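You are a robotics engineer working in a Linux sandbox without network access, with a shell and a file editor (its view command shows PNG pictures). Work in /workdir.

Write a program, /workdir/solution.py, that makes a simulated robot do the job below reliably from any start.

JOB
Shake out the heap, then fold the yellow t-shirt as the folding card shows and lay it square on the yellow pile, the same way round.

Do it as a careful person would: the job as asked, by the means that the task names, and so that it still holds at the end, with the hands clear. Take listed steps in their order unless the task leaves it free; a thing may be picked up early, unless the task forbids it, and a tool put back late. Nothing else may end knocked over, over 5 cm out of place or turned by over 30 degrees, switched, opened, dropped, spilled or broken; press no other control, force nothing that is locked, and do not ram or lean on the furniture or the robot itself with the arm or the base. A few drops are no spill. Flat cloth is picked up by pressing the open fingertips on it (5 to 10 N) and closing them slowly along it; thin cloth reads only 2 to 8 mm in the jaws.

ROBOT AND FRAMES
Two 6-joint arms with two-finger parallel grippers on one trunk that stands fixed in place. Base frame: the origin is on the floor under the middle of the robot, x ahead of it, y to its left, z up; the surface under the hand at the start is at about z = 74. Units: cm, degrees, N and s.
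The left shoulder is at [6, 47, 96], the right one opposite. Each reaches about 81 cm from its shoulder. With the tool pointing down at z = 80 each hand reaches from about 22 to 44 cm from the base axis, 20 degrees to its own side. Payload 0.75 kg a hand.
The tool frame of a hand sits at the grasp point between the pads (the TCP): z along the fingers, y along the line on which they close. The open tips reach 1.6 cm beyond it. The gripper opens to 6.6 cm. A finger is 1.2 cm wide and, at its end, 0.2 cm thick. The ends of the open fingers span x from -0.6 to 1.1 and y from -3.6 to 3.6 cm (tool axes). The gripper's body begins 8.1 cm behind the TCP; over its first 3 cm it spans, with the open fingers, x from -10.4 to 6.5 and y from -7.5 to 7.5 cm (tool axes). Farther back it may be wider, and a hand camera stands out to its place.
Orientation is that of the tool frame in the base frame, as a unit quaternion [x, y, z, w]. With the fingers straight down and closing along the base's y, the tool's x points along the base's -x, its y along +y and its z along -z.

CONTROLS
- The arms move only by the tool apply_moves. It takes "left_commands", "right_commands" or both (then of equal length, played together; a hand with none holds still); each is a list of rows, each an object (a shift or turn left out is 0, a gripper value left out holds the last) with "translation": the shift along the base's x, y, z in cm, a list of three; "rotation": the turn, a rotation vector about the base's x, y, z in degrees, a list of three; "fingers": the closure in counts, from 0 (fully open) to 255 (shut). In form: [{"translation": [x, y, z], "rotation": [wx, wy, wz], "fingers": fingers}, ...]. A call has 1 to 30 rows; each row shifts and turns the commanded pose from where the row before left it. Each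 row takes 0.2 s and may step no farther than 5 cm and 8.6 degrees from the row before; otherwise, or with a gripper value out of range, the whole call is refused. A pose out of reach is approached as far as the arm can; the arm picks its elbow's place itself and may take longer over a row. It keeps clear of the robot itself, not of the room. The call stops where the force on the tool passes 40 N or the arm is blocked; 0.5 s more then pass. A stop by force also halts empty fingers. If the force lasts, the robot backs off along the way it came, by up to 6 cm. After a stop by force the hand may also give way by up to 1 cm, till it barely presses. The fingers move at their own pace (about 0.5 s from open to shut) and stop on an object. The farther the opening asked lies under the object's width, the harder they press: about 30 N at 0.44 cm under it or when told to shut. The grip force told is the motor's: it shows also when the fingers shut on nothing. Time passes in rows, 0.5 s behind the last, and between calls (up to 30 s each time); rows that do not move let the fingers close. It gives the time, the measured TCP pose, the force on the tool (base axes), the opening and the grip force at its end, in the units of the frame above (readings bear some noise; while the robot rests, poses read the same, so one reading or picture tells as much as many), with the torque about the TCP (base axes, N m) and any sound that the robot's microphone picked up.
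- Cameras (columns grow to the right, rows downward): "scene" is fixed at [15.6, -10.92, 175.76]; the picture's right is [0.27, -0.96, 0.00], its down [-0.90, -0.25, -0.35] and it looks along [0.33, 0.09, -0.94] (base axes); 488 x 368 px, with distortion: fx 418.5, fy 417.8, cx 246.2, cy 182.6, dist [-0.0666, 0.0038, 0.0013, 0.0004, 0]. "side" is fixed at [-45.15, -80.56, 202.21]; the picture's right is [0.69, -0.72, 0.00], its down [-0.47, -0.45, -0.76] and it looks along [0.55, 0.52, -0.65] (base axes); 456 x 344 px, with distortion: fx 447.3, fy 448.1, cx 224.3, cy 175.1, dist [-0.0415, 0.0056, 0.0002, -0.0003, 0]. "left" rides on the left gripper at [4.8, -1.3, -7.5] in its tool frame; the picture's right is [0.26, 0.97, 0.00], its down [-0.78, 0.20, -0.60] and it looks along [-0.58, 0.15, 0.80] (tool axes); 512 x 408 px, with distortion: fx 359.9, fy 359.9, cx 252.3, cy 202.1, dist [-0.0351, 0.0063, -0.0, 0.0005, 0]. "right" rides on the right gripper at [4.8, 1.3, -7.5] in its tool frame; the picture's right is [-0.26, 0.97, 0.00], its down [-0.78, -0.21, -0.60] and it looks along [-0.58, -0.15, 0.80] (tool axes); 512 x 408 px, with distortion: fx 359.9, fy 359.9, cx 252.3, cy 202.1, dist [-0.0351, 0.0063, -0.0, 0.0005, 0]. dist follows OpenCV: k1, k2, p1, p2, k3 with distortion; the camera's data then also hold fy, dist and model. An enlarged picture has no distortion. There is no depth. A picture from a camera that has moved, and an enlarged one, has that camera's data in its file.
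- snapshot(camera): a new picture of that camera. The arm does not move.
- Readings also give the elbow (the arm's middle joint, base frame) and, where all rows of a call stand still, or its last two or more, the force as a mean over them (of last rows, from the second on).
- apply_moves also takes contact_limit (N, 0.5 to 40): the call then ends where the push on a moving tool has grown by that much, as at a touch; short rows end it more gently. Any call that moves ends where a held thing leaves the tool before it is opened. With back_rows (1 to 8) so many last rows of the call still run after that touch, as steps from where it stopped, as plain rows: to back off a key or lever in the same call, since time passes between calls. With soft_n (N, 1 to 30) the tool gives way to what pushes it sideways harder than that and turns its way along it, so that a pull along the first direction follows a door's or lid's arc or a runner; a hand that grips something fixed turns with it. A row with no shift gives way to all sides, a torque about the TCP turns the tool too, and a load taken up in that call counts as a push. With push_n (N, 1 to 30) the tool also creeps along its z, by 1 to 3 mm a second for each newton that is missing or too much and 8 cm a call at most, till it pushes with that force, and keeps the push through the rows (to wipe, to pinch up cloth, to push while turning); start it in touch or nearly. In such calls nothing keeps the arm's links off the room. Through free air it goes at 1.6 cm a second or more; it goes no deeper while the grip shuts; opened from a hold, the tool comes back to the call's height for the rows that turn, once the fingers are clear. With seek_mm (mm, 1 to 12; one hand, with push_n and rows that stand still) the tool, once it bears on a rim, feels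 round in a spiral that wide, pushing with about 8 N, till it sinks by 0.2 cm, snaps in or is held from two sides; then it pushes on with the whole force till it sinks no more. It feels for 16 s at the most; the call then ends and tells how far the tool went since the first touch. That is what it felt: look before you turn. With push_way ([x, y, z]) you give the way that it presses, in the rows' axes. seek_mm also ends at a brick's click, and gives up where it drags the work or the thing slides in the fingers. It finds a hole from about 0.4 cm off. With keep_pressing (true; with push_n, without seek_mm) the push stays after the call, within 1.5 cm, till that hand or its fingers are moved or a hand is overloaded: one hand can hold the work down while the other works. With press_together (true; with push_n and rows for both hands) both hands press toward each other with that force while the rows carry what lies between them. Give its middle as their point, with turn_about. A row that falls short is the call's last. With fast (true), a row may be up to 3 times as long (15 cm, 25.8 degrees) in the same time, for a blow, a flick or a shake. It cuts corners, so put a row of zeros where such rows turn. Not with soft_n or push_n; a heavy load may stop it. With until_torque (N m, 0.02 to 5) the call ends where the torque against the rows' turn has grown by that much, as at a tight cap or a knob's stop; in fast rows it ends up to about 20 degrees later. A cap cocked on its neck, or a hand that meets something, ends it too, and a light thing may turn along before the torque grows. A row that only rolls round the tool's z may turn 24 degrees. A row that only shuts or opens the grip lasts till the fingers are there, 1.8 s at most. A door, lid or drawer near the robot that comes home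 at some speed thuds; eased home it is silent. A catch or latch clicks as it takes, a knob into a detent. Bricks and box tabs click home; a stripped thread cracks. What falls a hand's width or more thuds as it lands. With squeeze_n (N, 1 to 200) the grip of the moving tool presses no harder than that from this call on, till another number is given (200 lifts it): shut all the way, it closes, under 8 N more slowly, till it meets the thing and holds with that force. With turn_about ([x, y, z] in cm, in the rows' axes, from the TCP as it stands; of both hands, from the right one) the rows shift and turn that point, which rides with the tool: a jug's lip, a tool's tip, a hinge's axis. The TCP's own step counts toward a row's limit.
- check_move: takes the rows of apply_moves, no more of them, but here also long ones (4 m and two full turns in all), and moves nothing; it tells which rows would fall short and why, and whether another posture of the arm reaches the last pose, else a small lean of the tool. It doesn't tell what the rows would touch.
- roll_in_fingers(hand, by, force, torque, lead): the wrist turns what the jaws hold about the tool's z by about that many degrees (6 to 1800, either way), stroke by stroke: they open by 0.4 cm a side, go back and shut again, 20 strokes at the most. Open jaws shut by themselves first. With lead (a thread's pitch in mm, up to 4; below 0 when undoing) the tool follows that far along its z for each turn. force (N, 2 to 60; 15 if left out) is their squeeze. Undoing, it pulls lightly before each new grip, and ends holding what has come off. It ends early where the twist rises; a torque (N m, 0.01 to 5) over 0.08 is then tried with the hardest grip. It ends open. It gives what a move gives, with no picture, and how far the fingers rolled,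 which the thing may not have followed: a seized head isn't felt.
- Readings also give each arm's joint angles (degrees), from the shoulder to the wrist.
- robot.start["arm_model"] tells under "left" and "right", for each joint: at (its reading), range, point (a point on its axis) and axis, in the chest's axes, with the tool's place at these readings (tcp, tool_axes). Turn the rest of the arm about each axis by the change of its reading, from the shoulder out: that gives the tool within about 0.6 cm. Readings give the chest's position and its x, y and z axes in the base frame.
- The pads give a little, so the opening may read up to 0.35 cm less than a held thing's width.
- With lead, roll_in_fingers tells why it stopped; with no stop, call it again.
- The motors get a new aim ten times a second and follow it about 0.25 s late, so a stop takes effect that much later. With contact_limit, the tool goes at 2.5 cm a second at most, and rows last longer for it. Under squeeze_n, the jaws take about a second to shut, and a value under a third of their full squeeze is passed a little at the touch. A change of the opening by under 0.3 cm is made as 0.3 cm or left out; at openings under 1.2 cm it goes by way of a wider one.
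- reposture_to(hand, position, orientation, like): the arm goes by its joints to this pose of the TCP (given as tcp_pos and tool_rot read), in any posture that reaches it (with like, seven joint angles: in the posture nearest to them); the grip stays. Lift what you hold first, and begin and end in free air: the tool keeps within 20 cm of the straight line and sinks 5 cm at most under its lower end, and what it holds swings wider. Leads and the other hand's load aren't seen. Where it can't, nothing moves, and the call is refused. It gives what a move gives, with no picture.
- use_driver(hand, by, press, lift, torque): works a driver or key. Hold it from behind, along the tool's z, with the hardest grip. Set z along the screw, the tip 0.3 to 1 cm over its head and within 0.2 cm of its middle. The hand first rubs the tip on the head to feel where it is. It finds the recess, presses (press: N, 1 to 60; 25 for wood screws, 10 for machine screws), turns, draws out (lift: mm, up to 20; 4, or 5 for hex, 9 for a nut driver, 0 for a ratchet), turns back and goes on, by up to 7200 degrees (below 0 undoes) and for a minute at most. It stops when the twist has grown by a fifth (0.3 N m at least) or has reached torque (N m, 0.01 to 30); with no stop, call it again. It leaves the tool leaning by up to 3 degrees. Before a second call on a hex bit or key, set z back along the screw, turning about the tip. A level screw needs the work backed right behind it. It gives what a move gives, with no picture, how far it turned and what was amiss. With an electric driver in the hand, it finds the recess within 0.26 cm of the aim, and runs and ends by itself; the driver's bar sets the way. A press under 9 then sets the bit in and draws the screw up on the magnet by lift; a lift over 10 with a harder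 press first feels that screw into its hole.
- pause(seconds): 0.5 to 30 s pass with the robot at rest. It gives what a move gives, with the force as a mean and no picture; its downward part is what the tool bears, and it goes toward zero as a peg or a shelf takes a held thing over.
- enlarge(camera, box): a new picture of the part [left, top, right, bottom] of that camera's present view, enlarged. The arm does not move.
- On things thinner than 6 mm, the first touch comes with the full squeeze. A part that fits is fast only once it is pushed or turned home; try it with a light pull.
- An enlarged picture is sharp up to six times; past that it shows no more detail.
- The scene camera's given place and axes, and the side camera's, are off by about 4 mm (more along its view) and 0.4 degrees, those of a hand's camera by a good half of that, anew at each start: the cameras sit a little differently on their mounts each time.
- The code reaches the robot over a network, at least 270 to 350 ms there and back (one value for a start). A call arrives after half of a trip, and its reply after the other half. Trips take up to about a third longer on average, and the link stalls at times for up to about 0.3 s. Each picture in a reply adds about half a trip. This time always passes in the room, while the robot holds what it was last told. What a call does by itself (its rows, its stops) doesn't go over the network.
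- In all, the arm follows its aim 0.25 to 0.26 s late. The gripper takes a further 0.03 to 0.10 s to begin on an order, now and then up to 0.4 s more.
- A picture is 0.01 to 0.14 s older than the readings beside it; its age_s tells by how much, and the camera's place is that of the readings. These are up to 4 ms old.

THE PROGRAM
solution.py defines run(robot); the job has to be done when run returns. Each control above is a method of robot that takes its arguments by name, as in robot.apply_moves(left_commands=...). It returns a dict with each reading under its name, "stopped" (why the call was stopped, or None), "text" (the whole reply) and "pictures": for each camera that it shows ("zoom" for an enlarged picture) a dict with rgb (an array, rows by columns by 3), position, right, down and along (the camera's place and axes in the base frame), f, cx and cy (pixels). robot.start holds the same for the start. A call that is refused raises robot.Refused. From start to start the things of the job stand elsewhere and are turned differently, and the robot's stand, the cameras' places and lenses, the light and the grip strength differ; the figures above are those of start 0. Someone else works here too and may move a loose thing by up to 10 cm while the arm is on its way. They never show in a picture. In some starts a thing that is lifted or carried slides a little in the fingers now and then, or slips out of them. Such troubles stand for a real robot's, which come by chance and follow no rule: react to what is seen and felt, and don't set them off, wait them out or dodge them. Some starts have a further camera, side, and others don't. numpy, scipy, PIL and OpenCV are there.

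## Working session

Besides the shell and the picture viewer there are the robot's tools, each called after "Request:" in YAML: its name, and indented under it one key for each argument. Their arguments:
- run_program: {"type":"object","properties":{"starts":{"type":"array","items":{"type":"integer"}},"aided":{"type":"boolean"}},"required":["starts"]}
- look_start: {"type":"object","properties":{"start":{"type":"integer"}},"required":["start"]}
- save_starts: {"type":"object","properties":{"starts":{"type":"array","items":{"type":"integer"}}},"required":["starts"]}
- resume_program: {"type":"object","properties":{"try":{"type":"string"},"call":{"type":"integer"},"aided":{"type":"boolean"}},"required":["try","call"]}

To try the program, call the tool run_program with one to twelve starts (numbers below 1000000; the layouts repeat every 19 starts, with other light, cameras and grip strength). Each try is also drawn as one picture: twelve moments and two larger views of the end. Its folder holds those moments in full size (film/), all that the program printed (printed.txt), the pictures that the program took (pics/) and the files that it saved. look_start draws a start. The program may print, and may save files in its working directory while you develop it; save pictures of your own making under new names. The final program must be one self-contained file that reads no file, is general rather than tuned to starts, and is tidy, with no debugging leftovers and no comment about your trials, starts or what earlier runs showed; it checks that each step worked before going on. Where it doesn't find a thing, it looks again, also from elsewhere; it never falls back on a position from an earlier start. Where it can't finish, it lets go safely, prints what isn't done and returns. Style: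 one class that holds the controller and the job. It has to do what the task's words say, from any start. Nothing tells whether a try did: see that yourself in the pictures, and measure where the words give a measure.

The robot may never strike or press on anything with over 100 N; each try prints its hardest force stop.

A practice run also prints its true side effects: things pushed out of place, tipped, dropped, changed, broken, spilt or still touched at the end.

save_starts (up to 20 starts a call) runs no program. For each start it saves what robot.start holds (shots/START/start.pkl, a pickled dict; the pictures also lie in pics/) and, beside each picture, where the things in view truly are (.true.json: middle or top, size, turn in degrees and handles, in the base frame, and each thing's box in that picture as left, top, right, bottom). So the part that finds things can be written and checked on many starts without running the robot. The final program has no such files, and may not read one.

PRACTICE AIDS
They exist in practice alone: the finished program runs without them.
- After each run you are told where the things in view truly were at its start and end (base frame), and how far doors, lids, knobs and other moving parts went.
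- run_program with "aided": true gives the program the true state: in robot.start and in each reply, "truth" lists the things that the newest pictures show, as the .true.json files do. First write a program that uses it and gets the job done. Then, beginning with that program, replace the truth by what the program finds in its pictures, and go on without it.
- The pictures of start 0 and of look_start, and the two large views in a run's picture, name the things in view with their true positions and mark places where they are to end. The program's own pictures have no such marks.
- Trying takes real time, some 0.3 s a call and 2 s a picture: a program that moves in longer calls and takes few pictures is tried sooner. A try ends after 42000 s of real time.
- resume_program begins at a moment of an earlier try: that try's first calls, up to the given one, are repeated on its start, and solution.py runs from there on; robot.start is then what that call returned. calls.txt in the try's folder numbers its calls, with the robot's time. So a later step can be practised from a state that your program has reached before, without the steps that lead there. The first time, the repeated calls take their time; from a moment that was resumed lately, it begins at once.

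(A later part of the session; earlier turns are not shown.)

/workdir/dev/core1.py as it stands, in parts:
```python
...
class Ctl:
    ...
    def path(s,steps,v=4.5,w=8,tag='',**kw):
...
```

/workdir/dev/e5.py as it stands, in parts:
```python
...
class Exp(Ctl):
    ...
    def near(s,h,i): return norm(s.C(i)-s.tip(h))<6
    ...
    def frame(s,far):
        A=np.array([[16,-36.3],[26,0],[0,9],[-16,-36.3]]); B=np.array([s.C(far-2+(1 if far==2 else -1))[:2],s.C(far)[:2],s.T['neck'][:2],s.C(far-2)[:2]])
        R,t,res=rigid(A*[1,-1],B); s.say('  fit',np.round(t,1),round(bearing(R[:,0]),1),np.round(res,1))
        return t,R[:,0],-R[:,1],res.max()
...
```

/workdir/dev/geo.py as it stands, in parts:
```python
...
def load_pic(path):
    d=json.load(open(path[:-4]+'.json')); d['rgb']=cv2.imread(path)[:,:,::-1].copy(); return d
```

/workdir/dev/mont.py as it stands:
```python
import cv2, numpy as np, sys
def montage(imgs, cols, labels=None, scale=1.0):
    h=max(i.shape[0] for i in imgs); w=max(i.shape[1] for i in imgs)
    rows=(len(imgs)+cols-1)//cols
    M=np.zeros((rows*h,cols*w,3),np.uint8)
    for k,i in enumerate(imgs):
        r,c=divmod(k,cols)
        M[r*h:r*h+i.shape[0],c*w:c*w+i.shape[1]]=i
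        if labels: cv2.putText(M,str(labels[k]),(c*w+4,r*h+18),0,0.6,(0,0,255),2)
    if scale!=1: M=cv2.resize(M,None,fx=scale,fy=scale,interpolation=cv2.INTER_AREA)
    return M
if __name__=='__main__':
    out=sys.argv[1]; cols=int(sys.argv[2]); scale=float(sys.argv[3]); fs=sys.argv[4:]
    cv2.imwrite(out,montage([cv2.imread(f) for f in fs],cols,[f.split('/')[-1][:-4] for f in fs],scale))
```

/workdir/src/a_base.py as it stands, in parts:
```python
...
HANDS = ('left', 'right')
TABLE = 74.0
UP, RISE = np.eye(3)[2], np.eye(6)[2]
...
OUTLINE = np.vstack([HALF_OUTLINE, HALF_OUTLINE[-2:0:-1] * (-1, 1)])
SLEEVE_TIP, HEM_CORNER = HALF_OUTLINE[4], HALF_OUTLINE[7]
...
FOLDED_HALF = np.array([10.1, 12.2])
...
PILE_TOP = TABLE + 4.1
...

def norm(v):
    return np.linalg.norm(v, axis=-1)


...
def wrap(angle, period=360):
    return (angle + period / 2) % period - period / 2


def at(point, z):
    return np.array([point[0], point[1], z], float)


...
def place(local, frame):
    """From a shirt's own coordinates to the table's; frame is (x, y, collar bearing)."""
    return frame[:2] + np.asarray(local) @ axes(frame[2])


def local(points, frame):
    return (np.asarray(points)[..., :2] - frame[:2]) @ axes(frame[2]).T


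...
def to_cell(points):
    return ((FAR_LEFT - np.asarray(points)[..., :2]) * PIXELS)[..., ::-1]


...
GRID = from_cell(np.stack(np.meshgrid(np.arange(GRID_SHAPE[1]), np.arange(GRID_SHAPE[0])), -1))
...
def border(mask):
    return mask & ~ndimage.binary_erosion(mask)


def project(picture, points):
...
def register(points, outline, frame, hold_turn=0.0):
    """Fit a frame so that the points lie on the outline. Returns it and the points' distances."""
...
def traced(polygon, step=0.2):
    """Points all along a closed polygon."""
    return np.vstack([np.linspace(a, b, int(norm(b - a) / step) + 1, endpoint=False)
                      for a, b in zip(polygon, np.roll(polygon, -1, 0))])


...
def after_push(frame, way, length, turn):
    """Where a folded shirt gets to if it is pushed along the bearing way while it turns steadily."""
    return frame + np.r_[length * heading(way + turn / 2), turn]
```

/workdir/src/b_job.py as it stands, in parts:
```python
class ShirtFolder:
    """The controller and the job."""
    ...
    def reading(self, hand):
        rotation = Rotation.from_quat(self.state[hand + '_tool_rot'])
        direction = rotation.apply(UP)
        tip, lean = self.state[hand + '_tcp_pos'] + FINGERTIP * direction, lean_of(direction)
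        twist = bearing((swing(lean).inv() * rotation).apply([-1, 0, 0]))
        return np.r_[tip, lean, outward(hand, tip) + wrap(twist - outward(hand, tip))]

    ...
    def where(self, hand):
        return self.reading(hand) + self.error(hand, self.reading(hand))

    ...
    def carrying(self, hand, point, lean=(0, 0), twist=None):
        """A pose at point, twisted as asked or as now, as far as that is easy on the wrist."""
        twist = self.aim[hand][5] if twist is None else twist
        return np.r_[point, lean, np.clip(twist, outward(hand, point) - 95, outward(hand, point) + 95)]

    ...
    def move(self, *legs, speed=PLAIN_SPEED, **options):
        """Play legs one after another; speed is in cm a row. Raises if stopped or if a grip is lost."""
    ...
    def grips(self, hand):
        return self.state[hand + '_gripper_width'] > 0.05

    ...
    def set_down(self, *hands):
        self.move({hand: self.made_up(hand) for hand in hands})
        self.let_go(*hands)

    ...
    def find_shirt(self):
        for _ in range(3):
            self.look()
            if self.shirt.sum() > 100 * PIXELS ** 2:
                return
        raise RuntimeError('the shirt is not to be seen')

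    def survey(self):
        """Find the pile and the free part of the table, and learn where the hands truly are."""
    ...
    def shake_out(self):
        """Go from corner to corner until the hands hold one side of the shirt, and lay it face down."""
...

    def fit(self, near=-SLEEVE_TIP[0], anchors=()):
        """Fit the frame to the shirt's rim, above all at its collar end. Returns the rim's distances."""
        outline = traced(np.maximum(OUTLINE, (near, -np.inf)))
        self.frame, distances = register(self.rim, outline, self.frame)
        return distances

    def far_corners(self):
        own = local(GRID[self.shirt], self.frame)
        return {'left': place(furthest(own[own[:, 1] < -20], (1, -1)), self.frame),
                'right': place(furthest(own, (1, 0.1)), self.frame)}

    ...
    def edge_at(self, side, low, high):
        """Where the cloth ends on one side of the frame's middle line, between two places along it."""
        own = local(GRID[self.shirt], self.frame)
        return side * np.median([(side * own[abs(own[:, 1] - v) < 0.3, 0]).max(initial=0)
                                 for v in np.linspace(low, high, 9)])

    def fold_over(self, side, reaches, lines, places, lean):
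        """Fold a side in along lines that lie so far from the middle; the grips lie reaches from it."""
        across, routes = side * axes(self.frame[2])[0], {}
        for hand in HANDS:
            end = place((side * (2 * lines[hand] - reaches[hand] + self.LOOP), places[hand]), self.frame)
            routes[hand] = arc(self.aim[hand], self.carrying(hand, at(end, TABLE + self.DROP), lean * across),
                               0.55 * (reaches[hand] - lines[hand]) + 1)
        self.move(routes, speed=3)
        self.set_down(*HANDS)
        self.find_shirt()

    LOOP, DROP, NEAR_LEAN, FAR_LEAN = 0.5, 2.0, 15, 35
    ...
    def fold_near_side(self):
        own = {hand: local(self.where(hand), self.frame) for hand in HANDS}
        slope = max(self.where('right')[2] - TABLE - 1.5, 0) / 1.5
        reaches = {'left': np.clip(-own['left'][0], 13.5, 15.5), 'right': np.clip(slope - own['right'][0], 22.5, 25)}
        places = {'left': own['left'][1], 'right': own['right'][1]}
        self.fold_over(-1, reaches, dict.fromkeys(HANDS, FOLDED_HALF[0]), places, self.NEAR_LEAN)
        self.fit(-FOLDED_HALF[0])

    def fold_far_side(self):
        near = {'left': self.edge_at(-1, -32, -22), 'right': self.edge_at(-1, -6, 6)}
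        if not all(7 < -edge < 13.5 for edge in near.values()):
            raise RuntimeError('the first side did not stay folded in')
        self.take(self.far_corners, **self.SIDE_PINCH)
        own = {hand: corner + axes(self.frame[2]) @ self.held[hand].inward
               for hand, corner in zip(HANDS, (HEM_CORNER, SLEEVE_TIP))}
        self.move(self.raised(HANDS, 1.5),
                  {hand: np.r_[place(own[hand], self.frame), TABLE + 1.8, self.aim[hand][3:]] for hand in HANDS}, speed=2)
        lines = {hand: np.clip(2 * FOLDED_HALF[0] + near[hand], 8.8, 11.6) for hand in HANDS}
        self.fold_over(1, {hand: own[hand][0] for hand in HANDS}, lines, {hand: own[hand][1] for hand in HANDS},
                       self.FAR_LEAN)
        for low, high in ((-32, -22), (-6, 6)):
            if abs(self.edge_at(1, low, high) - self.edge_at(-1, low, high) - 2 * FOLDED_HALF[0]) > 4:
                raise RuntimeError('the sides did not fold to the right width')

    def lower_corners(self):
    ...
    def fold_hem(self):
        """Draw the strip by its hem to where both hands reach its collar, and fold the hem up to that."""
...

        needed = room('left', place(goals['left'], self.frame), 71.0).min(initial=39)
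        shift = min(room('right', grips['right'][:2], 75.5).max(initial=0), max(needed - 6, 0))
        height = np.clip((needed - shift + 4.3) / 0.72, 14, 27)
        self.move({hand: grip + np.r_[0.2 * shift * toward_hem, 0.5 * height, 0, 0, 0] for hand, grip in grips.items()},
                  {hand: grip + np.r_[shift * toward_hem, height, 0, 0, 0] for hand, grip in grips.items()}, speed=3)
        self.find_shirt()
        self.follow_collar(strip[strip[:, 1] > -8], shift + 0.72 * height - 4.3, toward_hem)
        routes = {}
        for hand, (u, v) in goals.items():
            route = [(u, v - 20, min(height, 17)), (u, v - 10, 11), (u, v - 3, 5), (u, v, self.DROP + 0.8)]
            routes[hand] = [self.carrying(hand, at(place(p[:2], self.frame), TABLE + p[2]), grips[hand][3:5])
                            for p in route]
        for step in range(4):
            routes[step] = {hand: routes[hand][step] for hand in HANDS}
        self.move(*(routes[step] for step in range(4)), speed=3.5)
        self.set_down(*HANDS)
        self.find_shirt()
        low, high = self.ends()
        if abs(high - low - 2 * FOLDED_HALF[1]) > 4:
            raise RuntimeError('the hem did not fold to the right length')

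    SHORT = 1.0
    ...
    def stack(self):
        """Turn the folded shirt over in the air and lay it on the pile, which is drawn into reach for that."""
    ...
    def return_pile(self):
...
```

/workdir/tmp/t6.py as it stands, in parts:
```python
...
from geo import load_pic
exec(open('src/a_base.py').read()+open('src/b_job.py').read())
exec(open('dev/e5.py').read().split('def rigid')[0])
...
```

View /workdir/tmp/a.png

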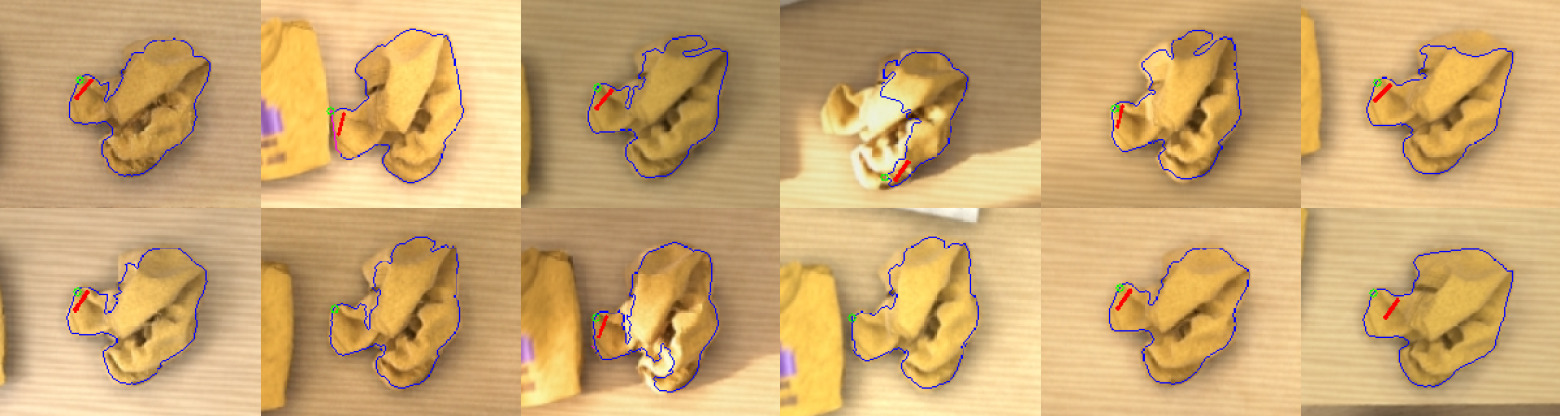

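View /workdir/tmp/b.png

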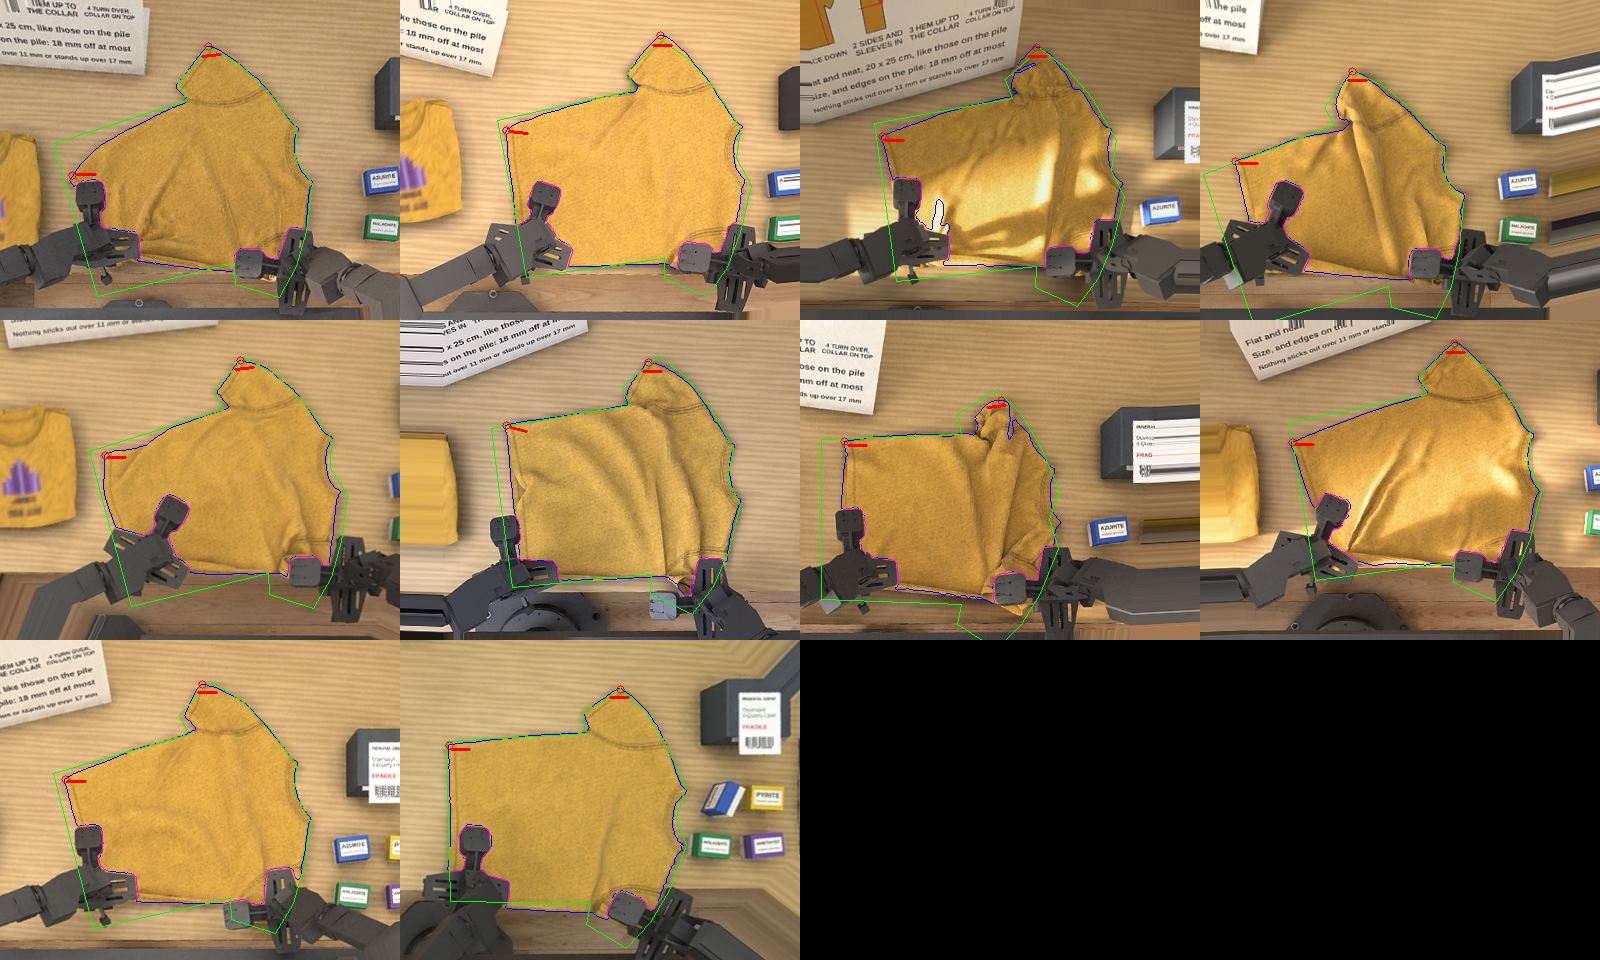

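```bash
cd /workdir && python - <<'EOF'
import re
p='src/b_job.py'; s=open(p).read()
old=s[s.index("    def fit(self, near="):s.index("    def far_corners(self):")]
new='''    def fit(self, near=-SLEEVE_TIP[0]):
        """Fit the frame to the shirt's collar end and near side. Returns how far the rim lies from the outline."""
        outline = traced(np.maximum(OUTLINE, (near, -np.inf)))
        for _ in range(2):
            u, v = local(self.rim, self.frame).T
            telling = ((v > 2) & (u < 15)) | ((u < -6) & (v > -29))
            expect(telling.sum() > 30, 'the outline of the shirt is not to be seen')
            self.frame = register(self.rim[telling], outline, self.frame)[0]
        return cKDTree(outline).query(local(self.rim, self.frame))[0]

'''
s=s.replace(old,new)
s=s.replace('''        if not all(7 < -edge < 13.5 for edge in near.values()):
            raise RuntimeError('the first side did not stay folded in')
''','''        expect(all(7 < -edge < 13.5 for edge in near.values()), 'the first side did not stay folded in')
''')
s=s.replace('''            if abs(self.edge_at(1, low, high) - self.edge_at(-1, low, high) - 2 * FOLDED_HALF[0]) > 4:
                raise RuntimeError('the sides did not fold to the right width')
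''','''            width = self.edge_at(1, low, high) - self.edge_at(-1, low, high)
            expect(abs(width - 2 * FOLDED_HALF[0]) < 4, 'the sides did not fold to the right width')
''')
s=s.replace('''        if abs(high - low - 2 * FOLDED_HALF[1]) > 4:
            raise RuntimeError('the hem did not fold to the right length')
''','''        expect(abs(high - low - 2 * FOLDED_HALF[1]) < 4, 'the hem did not fold to the right length')
''')
old=s[s.index("        routes = {}\n        for hand, (u, v) in goals.items():"):s.index("        self.set_down(*HANDS)\n        self.find_shirt()\n        low, high")]
new='''        self.move(*({hand: self.carrying(hand, at(place((u, v - before), self.frame), TABLE + z), grips[hand][3:5])
                     for hand, (u, v) in goals.items()}
                    for before, z in ((20, min(height, 17)), (10, 11), (3, 5), (0, self.DROP + 0.8))), speed=3.5)
'''
s=s.replace(old,new)
open(p,'w').write(s)
p='src/a_base.py'; s=open(p).read()
s=s.replace('''def norm(v):''','''def expect(condition, complaint):
    if not condition:
        raise RuntimeError(complaint)


def norm(v):''',1)
open(p,'w').write(s)
EOF
python tmp/t6.py | grep side
```

```text
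0 (25, -52.6) edge 25.5 0.0 right -49.2 far 65.4 pile side 13.7 lie [ 40. -29. -90.] grip (np.float64(1.6), 8) t 0.25 0.04
     side True [ 46.  -25.5 -79. ] 0.71 {'left': [-11.6, -30.4], 'right': [-23.4, 2.8]} [[-11.4, -31.0], [3.9, -33.5], [24.6, -0.5], [-22.5, 2.6]]
1 (25, -52.6) edge 25.5 0.0 right -49.6 far 64.6 pile side 9.5 lie [ 40.  -31.5 -90. ] grip (np.float64(2.5), 30) t 0.19 0.04
     side True [ 46.4 -33.  -80.8] 0.96 {'left': [-13.0, -34.0], 'right': [-21.3, -0.4]} [[-13.1, -35.7], [10.0, -32.0], [25.9, 0.7], [-20.8, -0.4]]
3 (25, -52.6) edge 24.0 0.0 right -48.8 far 66.2 pile side 11.8 lie [ 40.  -29.2 -90. ] grip (np.float64(2.1), 10) t 0.2 0.04
4 (20, -47.6) edge 20.0 -1.0 right -44.6 far 58.2 pile side 24.8 lie [ 36.2 -29.  -90. ] grip (np.float64(2.7), 0) t 0.19 0.02
     side True [ 45.7 -27.6 -82.4] 0.62 {'left': [-13.3, -31.8], 'right': [-21.0, 2.3]} [[-12.9, -32.2], [11.2, -33.8], [25.3, -0.0], [-20.0, 1.7]]
5 (25, -42.6) edge 25.0 0.0 right -36.4 far 90.0 pile side 33.0 lie [ 39.5 -21.9 -90. ] grip (np.float64(1.4), 32) t 0.19 0.05
     side False [ 46.7 -13.5 -66.7] 0.55 {'left': [-2.6, -27.8], 'right': [-26.1, -0.0]} [[-3.2, -28.5], [15.9, -21.9], [18.0, 7.8], [-24.7, -0.2]]
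9 (30, -57.6) edge 29.5 0.0 right -54.4 far 75.6 pile side 7.1 lie [ 41.5 -33.9 -90. ] grip (np.float64(1.8), 14) t 0.19 0.05
     side True [ 48.5 -31.5 -77.7] 0.69 {'left': [-11.2, -30.6], 'right': [-22.4, 2.8]} [[-10.2, -29.9], [11.5, -32.1], [22.6, -0.9], [-21.0, 2.6]]
11 (25, -62.6) edge 25.5 0.0 right -59.2 far 68.4 pile side 9.7 lie [ 40.  -31.3 -90. ] grip (np.float64(1.6), 14) t 0.19 0.04
     side True [ 47.4 -31.8 -80.8] 0.81 {'left': [-14.6, -32.7], 'right': [-23.0, 0.9]} [[-14.4, -32.4], [15.5, -31.4], [22.4, -0.5], [-22.9, 0.9]]
12 (20, -37.6) edge 19.75 0.0 right -34.2 far 61.0 pile side 28.3 lie [ 36.2 -19.7 -90. ] grip None t 0.19 0.05
     side True [ 43.9 -15.4 -81.2] 0.63 {'left': [-12.0, -30.1], 'right': [-21.3, 2.3]} [[-11.5, -29.9], [15.8, -27.0], [16.8, 2.1], [-18.0, -0.1]]
14 (30, -57.6) edge 30.75 0.0 right -53.6 far 68.4 pile side 9.6 lie [ 42.8 -31.4 -90. ] grip (np.float64(1.8), 32) t 0.25 0.03
     side True [ 49.5 -31.4 -84.4] 0.8 {'left': [-15.2, -30.7], 'right': [-21.3, 3.6]} [[-16.0, -31.1], [8.9, -35.2], [25.1, 0.5], [-21.1, 2.9]]
16 (25, -42.6) edge 25.75 0.0 right -39.4 far 63.8 pile side 20.4 lie [ 40.  -24.9 -90. ] grip None t 0.19 0.06
17 (20, -47.6) edge 20.25 0.0 right -43.4 far 65.4 pile side 22.4 lie [ 40.  -28.9 -90. ] grip (np.float64(1.9), 20) t 0.2 0.04
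     side True [ 45.7 -25.6 -84.3] 0.81 {'left': [-14.6, -29.6], 'right': [-22.4, 4.1]} [[-13.2, -29.5], [9.6, -33.5], [23.0, -2.8], [-21.4, 4.1]]
26 (30, -37.6) edge 30.25 0.0 right -34.4 far 90.0 pile side 26.8 lie [ 42.2 -19.9 -90. ] grip (np.float64(3.6), 46) t 0.25 0.05
     side True [ 43.6 -20.7 -87.5] 0.91 {'left': [-11.6, -34.3], 'right': [-19.9, -0.8]} [[-11.8, -34.5], [16.7, -33.6], [24.7, 1.8], [-19.7, -1.2]]
```

```bash
cd /workdir && cat dev/e5.py | sed -n 1,200p; grep -n "lay\|side" runs/008_start26/log.txt | head -30
```

```text
LAY={0:(25,-52.6),1:(25,-52.6),2:(25,-52.6),3:(25,-52.6),4:(20,-47.6),5:(25,-42.6),6:(25,-52.6),7:(30,-37.6),8:(20,-47.6),9:(30,-57.6),10:(20,-47.6),11:(25,-62.6),12:(20,-37.6),14:(30,-57.6),15:(20,-47.6),16:(25,-42.6),17:(20,-47.6),18:(25,-42.6)}
def rigid(A,B):
    a,b=A.mean(0),B.mean(0); A=A-a; B=B-b
    th=np.arctan2((A[:,0]*B[:,1]-A[:,1]*B[:,0]).sum(),(A*B).sum()); R=np.array([[np.cos(th),-np.sin(th)],[np.sin(th),np.cos(th)]])
    return R,b-R@a,norm(A@R.T-B)
class Exp(Ctl):
    def C(s,i): return np.array(s.T['own_corners'][i])
    def look(s,name,side=False):
        pic=s.zoom_on([[18,s.yl+12,74],[18,s.box-6,74],[78,s.yl+12,74],[78,s.box-6,74]])
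        im=ortho(pic).copy()
        for i,c in enumerate([(0,160,0),(0,90,0),(0,255,255),(0,120,255)]): cv2.circle(im,tuple(int(v) for v in cell(s.C(i)[:2])),4,c,1)
        cv2.circle(im,tuple(int(v) for v in cell(s.T['neck'][:2])),4,(255,255,255),1)
        s.save(name,im); s.say('  look',name,s.n,s.T['corners'])
        if side: s.snap('side')
        return pic
    def carry(s,h,p,tilt=0):
        az=s.radial(h,p); return s.pose(h,p,tilt=tilt,twist=np.clip(s.aim[h][5],az-70,az+70))
    def shake(s,hands,amp=12,n=2):
        top={h:s.aim[h].copy() for h in hands}; low={h:top[h]-[0,0,amp,0,0,0] for h in hands}
        s.move(*[low,{},top,{}]*n,speed=14,tag='shake')
    def take(s,grips,**kw):
        """grips: hand -> (corner xy, interior direction, inset)"""
        for k in range(3):
            G={}
            for h,(p,u,inset) in grips.items():
                g=s.grip_pose(h,p[:2]+unit(u[:2])*(inset+.8*k),bearing(u),care=1 if inset<1.5 else .15)
                if g is None: s.say('!! unreachable',h,p); return False
                G[h]=g
            s.say('  grips',{h:np.round(g,1).tolist() for h,g in G.items()})
            mode=s.mode
            if k: s.mode=0
            miss=s.pinch(G,**kw); s.mode=mode
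            if not miss: return True
            s.say('!! miss',miss); s.release(*miss); grips={h:grips[h] for h in miss}
        return False
    def near(s,h,i): return norm(s.C(i)-s.tip(h))<6
    def unfold(s):
        mid=np.array(s.T['centre'][:2]); S=2 if not s.cycle else int(2+(s.C(3)[2]>s.C(2)[2]+.3))
        H,S2=S-2,5-S
        if s.grip_pose('right',s.C(S)) is None or norm(s.C(S)[:2]-SHOULDER['right'][:2])>72:
            if not s.take({'left':(s.C(S),mid-s.C(S)[:2],2.0)}): return False
            x=max(38,s.edge+12)
            s.move({'left':s.pose('left',z=82),'speed':4},{'left':s.carry('left',[x,5,112])},{'left':s.carry('left',[x,-14,112])},{'left':s.carry('left',[x,-14,94])},{'left':s.carry('left',[x,3,76]),'speed':4},speed=7,tag='shift')
            s.release('left'); s.park('left'); s.look('shift'); mid=np.array(s.T['centre'][:2])
        if not s.take({'right':(s.C(S),mid-s.C(S)[:2],2.0)}): return False
        x=max(40,s.edge+14); y0=min(s.pile_edge-4,10); y1=max(y0-50,s.box+3)
        s.move({'right':s.pose('right',z=82),'speed':4},{'right':s.carry('right',[41,-15,142])},speed=10,tag='lift')
        if not s.near('right',S): s.say('!! not S')
        s.shake(['right'])
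        s.move({'right':s.carry('right',[x,y0,132]),'speed':7},{},{'right':s.pose('right',z=125)},{'right':s.carry('right',[x,y1,TABLE+15+(50-y0+y1)])},tag='line')
        s.look('line')
        if not s.take({'left':(s.C(H),s.tip('right')-s.C(H),1.8)}): return False
        yl=min(s.pile_edge-3,8); D=51
        def both(x,z,zr=None,yr=yl-D): return {'left':s.carry('left',[x,yl,z]),'right':s.carry('right',[x,yr,zr or z])}
        s.move({'left':s.pose('left',z=80),'speed':3},both(44,100),both(46,124),speed=8,tag='raise')
        s.shake(HANDS)
        s.snap('side')
        s.move(both(60,112),both(s.edge+14,88,90),both(s.edge+3,77,80,max(yl-D+2,s.box+3)),tag='diag')
        s.release('right'); s.park('right'); s.look('diag')
        s.S2,s.H=S2,H
        if s.C(S2)[0]<s.edge+26 or not s.near('left',H):
            s.say('!! diag failed'); s.release('left'); s.park('left'); return False
        inner=(s.C(S)+s.C(H))/2-s.C(S2)
        return s.take({'right':(s.C(S2),inner,1.8)})
    def side_lay(s,tau,drag=3):
        n,a=heading(s.psi),heading(s.psi-90); O=s.hem+36*a
        w=-n*np.cos(np.radians(tau))-a*np.sin(np.radians(tau))
        G={'right':O-23.3*n-.8*a,'left':O-13.8*n-34.0*a}; low=w@(O+26*n); gap=norm(G['right']-G['left'])
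        def stage(s0,lift=0,back=0):
            P={}
            for h in HANDS:
                d=w@G[h]-s0; P[h]=at(G[h]-w*(max(d,0)+drag*(1-(s0-low)/50)-back),TABLE+1.2+max(d,0)+lift)
            lim=s.card-3
            L=P['left'].copy(); L[0]=min(L[0],lim); L=within_reach('left',s.carry('left',L))[:3]
            R=P['right']; R=within_reach('right',s.carry('right',R))[:3]
            if R[0]<23: R[2]+=23-R[0]; R[0]=23
            v=R-L
            if norm(v)>gap: R[1]=L[1]-np.sqrt(gap**2-v[0]**2-v[2]**2)
            return {'left':s.carry('left',L),'right':s.carry('right',R)}
        top=stage(low,14,22)
        s.move({h:s.pose(h,z=s.aim[h][2]+5) for h in HANDS},top,speed=7,tag='hold')
        s.shake(HANDS)
        s.snap('side'); s.snap()
        path=[stage(s0) for s0 in np.arange(low,w@G['right']+1,2.)]
        s.move(stage(low,2),{'rows':2},{h:[p[h] for p in path] for h in HANDS},speed=4,tag='sidelay')
        s.look('side',True)
    def frame(s,far):
        A=np.array([[16,-36.3],[26,0],[0,9],[-16,-36.3]]); B=np.array([s.C(far-2+(1 if far==2 else -1))[:2],s.C(far)[:2],s.T['neck'][:2],s.C(far-2)[:2]])
        R,t,res=rigid(A*[1,-1],B); s.say('  fit',np.round(t,1),round(bearing(R[:,0]),1),np.round(res,1))
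        return t,R[:,0],-R[:,1],res.max()
    def fold_side(s,O,n,a,sign,F=10.4):
        legs={}
        for h,(u,v) in{'right':(23.3,-.8),'left':(13.8,-34.2)}.items():
            end=at(O+sign*(2*F+.4-u)*n+v*a,TABLE+1.6); q0=s.aim[h]; q1=s.carry(h,end,tilt=sign*s.flean*n)
            t=np.linspace(0,np.pi,12)[1:,None]
            legs[h]=q0+(q1-q0)*(1-np.cos(t))/2+np.sin(t)*[0,0,.55*(u-F)+1,0,0,0]
        s.move(legs,speed=3,tag='fold')
        s.release(*HANDS); s.park()
    def go(s):
        start=int(os.getcwd().split('start')[-1]) if 'start' in os.getcwd() else 0
        s.edge,s.box=LAY[start%19]; s.box+=3.1
        s.mode,tau,s.flean,opening,drag=VAR.get(start,(0,0,30,3.5,3))
        s.park(); r=s.call('snapshot',camera='scene'); s.scene=r['pictures']['scene']
        T={t['name']:t for t in s.robot.start['truth'][::-1]}; T.update({t['name']:t for t in s.r['truth'][::-1]})
        pl=T['folded yellow t-shirt']; pc=np.array(pl['centre'][:2]); c=heading(pl['yaw']+90)
        s.pile_edge=pc[1]-12.2*abs(c[1])-10.8*abs(c[0]); s.card={4:60,17:60,12:64}.get(start%19,66)
        s.yl=max(s.box+49.5,min(s.pile_edge-6.5,6)); s.psi=10-max(0,s.yl-6)*.9; s.hem=np.array([max(41,s.edge+14),s.yl])
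        s.say('var',VAR.get(start),'pile',pc,pl['yaw'],'hem',s.hem)
        s.zoom_at(at(pc,78),18); s.zoom_at(s.T['centre'],20)
        cal=[]
        for h,P,tl in(('right',[50,-25,92],60),('left',[48,8,92],-60)):
            s.move({h:s.pose(h,P,tilt=[0,tl],twist=s.radial(h,P)),'open':0},speed=12,tag='cal')
            cal.append((h,s.tip(h),s.r[h+'_tool_rot'],s.zoom_at(s.tip(h),9))); s.park(h)
        pickle.dump(cal,open('cal.pkl','wb'))
        for s.cycle in range(2):
            if s.unfold(): break
            if time.time()-s.t0>1800: return
            s.release(*HANDS); s.park()
        else: return
        far=5-s.S2
        for k in range(2):
            s.side_lay(tau,drag)
            O,n,a,err=s.frame(far)
            if err<3: break
        else: return
        s.fold_side(O,n,a,-1); s.look('fold1')
        if not s.take({'right':(s.C(far),-n-.5*a,1.8),'left':(s.C(3-far),a-n,1.9)},opening=opening): return
        s.fold_side(O,n,a,1); s.look('fold2',True)
        if not s.take({'right':(O-36.3*a,a,1.0)},opening=opening): return
        q0=s.aim['right']; q1=s.pose('right',at(O+9.8*a,TABLE+2),tilt=-20*a,twist=q0[5])
        t=np.linspace(0,np.pi,20)[1:,None]
        s.move({'right':q0+(q1-q0)*(1-np.cos(t))/2+np.sin(t)*[0,0,11,0,0,0]},speed=3.5,tag='hemfold')
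        s.release('right'); s.park('right'); s.look('fold3',True)
        e=s.edge_of(O,n,a)
        d=(2-e[1])/-a[1]
        if not s.take({'right':(e,a,1.0)},opening=opening): return
        g=s.grip_pose('right',s.aim['right'][:2]-d*a,bearing(a),turn=0); g[2]=TABLE+1
        s.move({'right':s.pose('right',z=TABLE+1.5)},{'right':g},speed=3.5,tag='drag')
        s.release('right'); s.park('right'); s.look('drag')
        e=s.edge_of(O,n,a)
        if not s.take({'left':(e,a,1.0)},opening=opening): return
        tw=s.aim['left'][5]+wrap(bearing(c)-bearing(-a))
        end=pc-(12.2-2.3)*c
        s.move({'left':s.pose('left',z=78),'speed':2},{'left':s.pose('left',z=106,tilt=0)},{'left':s.pose('left',end+25*c,twist=tw)},speed=3.5,tag='hang')
        s.zoom_at(at(s.tip('left'),92),22); s.zoom_at(at(s.tip('left'),92),22,'side')
        s.move({'left':s.pose('left',z=78.1+23.5)},{'left':s.pose('left',at(end,78.1+1.8),tilt=15*c)},speed=3,tag='place')
        s.release('left'); s.park('left')
        pic=s.zoom_at(at(pc,78),20); s.save('end',ortho(pic,79)); s.zoom_at(at(pc,78),20,'side'); s.log('end'); s.say(s.T)
    def edge_of(s,O,n,a):
        K=np.array(s.T['corners'])[:,:2]; K=K[np.argsort(K@a)]; return K[:2].mean(0)
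VAR={0:(0,0,30,3.5,3),1:(1,8,30,3.5,3),3:(2,0,0,3.5,3),4:(0,8,0,2.5,3),5:(1,0,30,2.5,3),26:(2,8,30,2.5,3),9:(0,0,0,3.5,0),11:(1,0,0,2.5,6),12:(2,0,30,3.5,6),14:(0,8,30,2.5,6),16:(1,8,0,3.5,0),17:(2,0,30,2.5,0)}
def run(robot):
    Exp(robot).go()
135:[52] sidelay wall 3144 t 140.4  
139:  look side 53 [[23.4, -26.0, 75.8], [66.2, -25.6, 74.6], [59.0, 13.5, 75.3], [27.7, 13.3, 74.9]]
```

```bash
cd /workdir && cat > dev/wrap.py <<'EOF'


# ================================================================ development only
import os, time, pickle, traceback, functools
class TimeUp(Exception): pass
LOG = open('log.txt', 'w', buffering=1)
def say(*a): print(*a, file=LOG)
_expect = expect
def expect(condition, complaint):
    if not condition: say('!! EXPECT', complaint)
    if not (SOFT and any(w in complaint for w in SOFT)): _expect(condition, complaint)
def r1(v): return np.round(np.asarray(v, float), 1).tolist()

class Dev(ShirtFolder):
    def __init__(self, robot):
        self.t0, self.n, self.nv, self.phase, self.T, self.looks = time.time(), 0, 0, 'start', None, []
        super().__init__(robot)
    def call(self, control, **kw):
        if time.time() - self.t0 > WALL: raise TimeUp()
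        r = super().call(control, **kw); self.n += 1
        if control not in ('snapshot', 'enlarge') and self.phase != 'calibrate':
            n = len(kw.get('left_commands') or kw.get('right_commands') or [])
            say(f"[{self.n}] {self.phase} {n}r{' push' if 'push_n' in kw else ''} wall {time.time()-self.t0:.0f} t {r['time_s']}", r['stopped'] or '', r['text'].split('time_s')[0].strip()[:200] if not r['stopped'] else '')
            for h in HANDS:
                if h + '_commands' in kw:
                    say('    ', h[0], r1(self.where(h)), 'err', r1((self.reading(h) - self.sent[h])[:3]), 'F', r[h + '_contact_force'], 'w', r[h + '_gripper_width'], 'q', np.round(r[h + '_joint angles']).astype(int).tolist())
        for t in r.get('truth') or []:
            if t['name'] == 'yellow t-shirt': self.T = t
        if r.get('truth'): self.truth = r['truth']
        return r
    def look(self):
        super().look()
        self.nv += 1; self.lookname = f'v{self.nv:02d}_{self.phase}'
        if self.T: say('  look', self.lookname, self.n, 'T', self.T['own_corners'], 'neck', self.T['neck'], 'open', self.T['lies_open'], 'top', self.T['top_z'], 'pile', None if self.pile is None else r1(self.pile))
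        else: say('  look', self.lookname, self.n, 'pile', None if self.pile is None else r1(self.pile))
        self.looks.append(dict(name=self.lookname, call=self.n, T=self.T, truth=getattr(self, 'truth', None), rim=self.rim.astype(np.float32), frame=None if self.frame is None else self.frame.copy(), pile=self.pile, held={h: self.where(h) for h in self.held}, grips=[],
                               pic={k: v for k, v in self.scene.items() if k != 'rgb'}))
        cv2.imwrite(self.lookname + '.png', self.scene['rgb'][:, :, ::-1])
        self.dump()
    def dump(self): pickle.dump(self.looks, open('looks.pkl', 'wb'))
    def fit(self, *a, **k):
        d = super().fit(*a, **k); self.looks[-1]['frame'] = self.frame.copy(); say('  fit', r1(self.frame), round(float(np.mean(d < 2)), 2), {h: r1(local(self.where(h), self.frame)) for h in self.held}); self.dump(); return d
    def follow_collar(self, *a):
        f0 = self.frame.copy(); super().follow_collar(*a); self.looks[-1]['frame'] = self.frame.copy(); say('  follow', r1(f0), r1(self.frame), 'expected', round(a[1], 1)); self.dump()
    def pinch(self, grips, opening, *a):
        say('  pinch', {h: r1(g) for h, g in grips.items()}, opening); self.looks[-1]['grips'] += [(g, opening) for g in grips.values()]; self.dump()
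        super().pinch(grips, opening, *a)
    def calibrate(self):
        super().calibrate(); say('  errors', r1(np.degrees(self.errors[:10])), r1(self.errors[10:13]), r1(np.degrees(self.errors[13:])), 'edge', self.edge, 'right', self.right_limit)
    def pusher(self, *a):
        p = super().pusher(*a)
        if p: say('  push', r1(a), p[0], r1(p[1][0]))
        return p
    def closeup(self, tag, centre, half=20, z=TABLE, cams=('scene',)):
        for cam in cams:
            if cam not in self.robot.start['pictures']: continue
            ref = self.robot.start['pictures'][cam]
            uv = project(ref, [at(np.asarray(centre)[:2] + (i * half, j * half), z) for i, j in ((1, 0), (-1, 0), (0, 1), (0, -1))]); H, W = ref['rgb'].shape[:2]
            lo = np.clip(uv.min(0), 0, [W - 8, H - 8]); hi = np.clip(uv.max(0), lo + 8, [W, H])
            p = self.call('enlarge', camera=cam, box=[int(lo[0]), int(lo[1]), int(hi[0]), int(hi[1])])['pictures']['zoom']
            cv2.imwrite(f'z_{tag}_{cam}.png', p['rgb'][:, :, ::-1]); pickle.dump({k: v for k, v in p.items() if k != 'rgb'}, open(f'z_{tag}_{cam}.pkl', 'wb'))

def phase(name):
    inner = getattr(Dev, name)
    @functools.wraps(inner)
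    def wrapped(self, *a, **k):
        outer, self.phase = self.phase, name
        say('==', name, 'call', self.n, 'wall', round(time.time() - self.t0), 't', self.state['time_s'])
        if name in SAVE:
            keep = {k: v for k, v in self.__dict__.items() if k in ('errors', 'aim', 'sent', 'held', 'edge', 'right_limit', 'frame', 'pile', 'pile_home')}
            keep['held'] = {h: vars(v) for h, v in self.held.items()}; keep['free'] = np.packbits(self.free)
            pickle.dump(keep, open(f'state_{name}_{self.n}.pkl', 'wb'))
        try:
            result = inner(self, *a, **k)
            if name in AFTER: AFTER[name](self)
            return result
        finally: self.phase = outer
    setattr(Dev, name, wrapped)
SAVE = ('lay_flat', 'fold_near_side', 'fold_far_side', 'fold_hem', 'stack', 'return_pile')
def shirt_closeup(tag): return lambda s: s.closeup(f'{tag}{s.n}', GRID[s.shirt].mean(0), 27, cams=('scene', 'side'))
AFTER = {'fold_near_side': shirt_closeup('near'), 'fold_far_side': shirt_closeup('far'), 'fold_hem': shirt_closeup('hem'),
         'stack': lambda s: (s.closeup(f'stack{s.n}', s.pile, 20, PILE_TOP, ('scene', 'side')), say('  T', s.T))}
for _n in ('survey', 'calibrate', 'take_loose_corner', 'hang_and_trail', 'hang_and_drape', 'lay_flat', 'lay_face_down', 'fold_near_side', 'fold_far_side', 'fold_hem', 'stack', 'slide_pile', 'return_pile', 'give_up_grip'):
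    phase(_n)

def run(robot):
    start = int(os.getcwd().split('start')[-1]) if 'start' in os.getcwd() else 0
    d = Dev(robot); var = variant(start); d.__dict__.update(var); say('variant', var)
    try: main(d)
    except TimeUp: say('!! TIME UP')
    except Exception: say('!! ' + traceback.format_exc()); print(traceback.format_exc())
    say('== end', 'call', d.n, 'wall', round(time.time() - d.t0), 't', d.state['time_s'])
EOF
cat > dev/v1.py <<'EOF'

WALL = 5700
SOFT = ('did not fold', 'did not stay')
STARTS = [0, 1, 2, 3, 4, 5, 8, 9, 11, 14, 17, 26]
def variant(start):
    i = STARTS.index(start) if start in STARTS else 0
    slant, drag = [(10, 5), (20, 5), (10, 10), (0, 5)][i % 4]
    return dict(SLANT=slant, DRAG=drag, POINTING=[(None, None), (135, 190)][i // 4 % 2],
                NEAR_LEAN=[15, 0, 30][i % 3], FAR_LEAN=[35, 15, 35][i % 3],
                SIDE_PINCH=[dict(closing=90), dict(closing=0, opening=2.5), dict(closing=90, opening=2.5)][i % 3],
                HEM_PINCH=[dict(closing=90), dict(closing=0), dict(closing=90, margin=-0.5, inset=1.0), dict(closing=90, opening=2.5)][i // 3],
                EDGE_PINCH=[dict(closing=90), dict(closing=0), dict(closing=90, margin=-0.5, inset=1.2, opening=4.5)][(i + i // 3) % 3])
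def main(d):
    d.survey(); d.shake_out(); d.fold_near_side(); d.fold_far_side(); d.fold_hem(); d.stack(); d.return_pile()
    d.closeup('end', d.pile, 20, PILE_TOP, ('scene', 'side')); say('  T', d.T)
EOF
cat > dev/build.sh <<'EOF'
#!/bin/bash
cd /workdir && cat src/a_base.py src/b_job.py dev/wrap.py dev/$1.py > solution.py && python -m py_compile solution.py && echo built $1
EOF
chmod +x dev/build.sh
cat > dev/mock2.py <<'EOF'
"""Dry run with drawn cloth: catches plain errors in the motion code."""
import sys,os,pickle,numpy as np,cv2
sys.path.insert(0,'/workdir/dev'); from mock import Mock; from geo import load_pic
k=int(sys.argv[1]); d=f'/workdir/tmp/mock/start{k}'; os.makedirs(d,exist_ok=True); os.chdir(d)
sys.path.insert(0,'/workdir'); import solution as S
class M(Mock):
    def __init__(s,k):
        super().__init__(k); s.base=load_pic(f'/workdir/runs/008_start{k}/pics/002_scene.png'); s.r['text']=''; s.r['stopped']=None
    def snapshot(s,camera): return {'pictures':{camera:s.base if camera=='scene' else s.start['pictures'][camera]},'stopped':None,'text':''}
m=M(k)
def fill(poly):
    im=np.zeros(S.GRID_SHAPE,np.uint8); cv2.fillPoly(im,[S.to_cell(poly).round().astype(np.int32)],1); return im>0
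look0=S.ShirtFolder.look; st={'far':0,'hem':0}
def look(f):
    keep=f.pile; look0(f); ph=f.phase; poly=None
    if keep is not None: f.pile=keep
    if ph=='hang_and_trail':
        r=f.where('right')[:2]; poly=r+np.array([(5,0),(8,30),(0,48),(-8,30),(-5,0)])
    elif ph=='hang_and_drape':
        l=f.where('left')[:2]; poly=l+np.array([(0,0),(30,-14),(8,-48),(0,-48)])
    elif ph=='lay_face_down': poly=S.place(S.OUTLINE,f.frame); f.view.purple[:]=False
    elif ph=='fold_near_side': poly=S.place(np.maximum(S.OUTLINE,(-10.1,-99)),f.frame)
    elif ph=='fold_far_side': poly=S.place(np.clip(S.OUTLINE,(-10.1,-99),(10.1,99)),f.frame)
    elif ph=='fold_hem':
        if f.held: poly=S.place(np.clip(S.OUTLINE,(-10.1,-20),(10.1,99))-(0,15),f.frame)
        else: poly=S.place(np.clip(S.OUTLINE,(-10.1,-12),(10.1,99)),f.frame)
    elif ph=='slide_pile' and getattr(f,'lastpush',None): f.pile=S.after_push(f.pile,*f.lastpush); f.lastpush=None; f.shirt,f.rim=st['shirt']
    if poly is not None: f.shirt=fill(poly); f.rim=S.GRID[S.border(f.shirt)]; st['shirt']=f.shirt,f.rim
S.ShirtFolder.look=look
p0=S.ShirtFolder.pusher
def pusher(f,*a):
    p=p0(f,*a)
    if p: f.lastpush=a[:3]
    return p
S.ShirtFolder.pusher=pusher
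S.run(m)
EOF
dev/build.sh v1 && time python dev/mock2.py 0 && grep -v "^\[\|^     " tmp/mock/start0/log.txt | cut -c1-220
```

```text
built v1
variant {'SLANT': 10, 'DRAG': 5, 'POINTING': (None, None), 'NEAR_LEAN': 15, 'FAR_LEAN': 35, 'SIDE_PINCH': {'closing': 90}, 'HEM_PINCH': {'closing': 90}, 'EDGE_PINCH': {'closing': 90}}
== survey call 0 wall 0 t 0.0
  look v01_survey 2 T [[42.4, -15.5, 74.1], [38.4, -9.7, 74.1], [43.3, 1.2, 74.1], [45.0, -7.3, 74.1]] neck [43.2, -7.9, 81.6] open 0.17 top 84.3 pile [40.9, 24.7, 1.0]
== calibrate call 2 wall 0 t 2.1
  errors [0.0, 0.0, 0.0, 0.0, 0.0, 0.0, 0.0, 0.0, 0.0, 0.0] [0.0, 0.0, 0.0] [0.0, 0.0, 0.0] edge 25.5 right -49.2
== take_loose_corner call 104 wall 2 t 95.5
  look v02_take_loose_corner 105 T [[42.4, -15.5, 74.1], [38.4, -9.7, 74.1], [43.3, 1.2, 74.1], [45.0, -7.3, 74.1]] neck [43.2, -7.9, 81.6] open 0.17 top 84.3 pile [40.9, 24.7, 1.0]
  pinch {'right': [43.8, 0.8, 74.0, 5.0, 6.2, 50.9]} 3.5
== hang_and_trail call 107 wall 2 t 100.5
  look v03_hang_and_trail 111 T [[42.4, -15.5, 74.1], [38.4, -9.7, 74.1], [43.3, 1.2, 74.1], [45.0, -7.3, 74.1]] neck [43.2, -7.9, 81.6] open 0.17 top 84.3 pile [40.9, 24.7, 1.0]
  pinch {'left': [40.0, 4.4, 74.0, 0.0, 0.0, 0.7]} 3.5
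== hang_and_drape call 113 wall 2 t 117.4
  look v04_hang_and_drape 119 T [[42.4, -15.5, 74.1], [38.4, -9.7, 74.1], [43.3, 1.2, 74.1], [45.0, -7.3, 74.1]] neck [43.2, -7.9, 81.6] open 0.17 top 84.3 pile [40.9, 24.7, 1.0]
  pinch {'right': [55.6, -6.0, 74.0, 12.0, 13.4, 48.2]} 3.5
== lay_face_down call 121 wall 3 t 137.3
== lay_flat call 121 wall 3 t 137.3
  look v05_lay_face_down 126 T [[42.4, -15.5, 74.1], [38.4, -9.7, 74.1], [43.3, 1.2, 74.1], [45.0, -7.3, 74.1]] neck [43.2, -7.9, 81.6] open 0.17 top 84.3 pile [40.9, 24.7, 1.0]
  fit [40.0, -29.0, -90.0] 1.0 {'left': [-14.7, -34.8], 'right': [-19.1, 0.0]}
== fold_near_side call 126 wall 3 t 151.7
  look v06_fold_near_side 131 T [[42.4, -15.5, 74.1], [38.4, -9.7, 74.1], [43.3, 1.2, 74.1], [45.0, -7.3, 74.1]] neck [43.2, -7.9, 81.6] open 0.17 top 84.3 pile [40.9, 24.7, 1.0]
  fit [40.1, -28.9, -89.8] 1.0 {}
== fold_far_side call 133 wall 3 t 160.1
  pinch {'left': [54.6, 3.6, 74.0, 28.0, 0.3, 0.6], 'right': [63.8, -28.6, 74.0, 8.0, 0.3, 1.8]} 3.5
  look v07_fold_far_side 141 T [[42.4, -15.5, 74.1], [38.4, -9.7, 74.1], [43.3, 1.2, 74.1], [45.0, -7.3, 74.1]] neck [43.2, -7.9, 81.6] open 0.17 top 84.3 pile [40.9, 24.7, 1.0]
== fold_hem call 143 wall 4 t 174.8
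  pinch {'left': [31.0, 3.6, 74.0, 0.0, 0.0, 0.2], 'right': [48.8, 3.6, 74.0, 44.0, 0.2, 0.3]} 3.5
  look v08_fold_hem 147 T [[42.4, -15.5, 74.1], [38.4, -9.7, 74.1], [43.3, 1.2, 74.1], [45.0, -7.3, 74.1]] neck [43.2, -7.9, 81.6] open 0.17 top 84.3 pile [40.9, 24.7, 1.0]
  follow [40.1, -28.9, -89.8] [40.1, -13.8, -89.8] expected 18.5
  look v09_fold_hem 152 T [[42.4, -15.5, 74.1], [38.4, -9.7, 74.1], [43.3, 1.2, 74.1], [45.0, -7.3, 74.1]] neck [43.2, -7.9, 81.6] open 0.17 top 84.3 pile [40.9, 24.7, 1.0]
== stack call 154 wall 5 t 192.3
== slide_pile call 154 wall 5 t 192.3
  push [271.0, 5.0, -12.0, 24.0] left [46.1, 38.4, 75.1, 0.2, -12.0, 91.0]
  look v10_slide_pile 158 T [[42.4, -15.5, 74.1], [38.4, -9.7, 74.1], [43.3, 1.2, 74.1], [45.0, -7.3, 74.1]] neck [43.2, -7.9, 81.6] open 0.17 top 84.3 pile [40.5, 19.7, -11.0]
  pinch {'left': [31.2, -4.2, 74.0, 0.0, 0.0, 1.2], 'right': [49.0, -4.2, 74.0, 10.0, 0.1, 0.6]} 3.5
  T {'name': 'yellow t-shirt', 'centre': [40.8, -9.1, 77.5], 'corners': [[29.8, -4.6, 74.3], [44.7, -18.4, 80.0], [50.4, -10.7, 77.1], [40.8, 3.2, 74.5]], 'top_z': 84.3, 'own_corners': [[42.4, -15.5, 74.1], [38.4, -9.7, 
== return_pile call 168 wall 5 t 222.6
  look v11_return_pile 169 T [[42.4, -15.5, 74.1], [38.4, -9.7, 74.1], [43.3, 1.2, 74.1], [45.0, -7.3, 74.1]] neck [43.2, -7.9, 81.6] open 0.17 top 84.3 pile [40.5, 19.7, -11.0]
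== slide_pile call 169 wall 5 t 222.6
  push [79.0, 5.0, 12.0, -4.0] left [43.2, 5.3, 75.1, 1.5, 7.9, -101.0]
  look v12_slide_pile 173 T [[42.4, -15.5, 74.1], [38.4, -9.7, 74.1], [43.3, 1.2, 74.1], [45.0, -7.3, 74.1]] neck [43.2, -7.9, 81.6] open 0.17 top 84.3 pile [40.9, 24.7, 1.0]
  T {'name': 'yellow t-shirt', 'centre': [40.8, -9.1, 77.5], 'corners': [[29.8, -4.6, 74.3], [44.7, -18.4, 80.0], [50.4, -10.7, 77.1], [40.8, 3.2, 74.5]], 'top_z': 84.3, 'own_corners': [[42.4, -15.5, 74.1], [38.4, -9.7, 
== end call 175 wall 6 t 231.5
real	0m6.065s
user	0m7.247s
sys	0m0.102s
```

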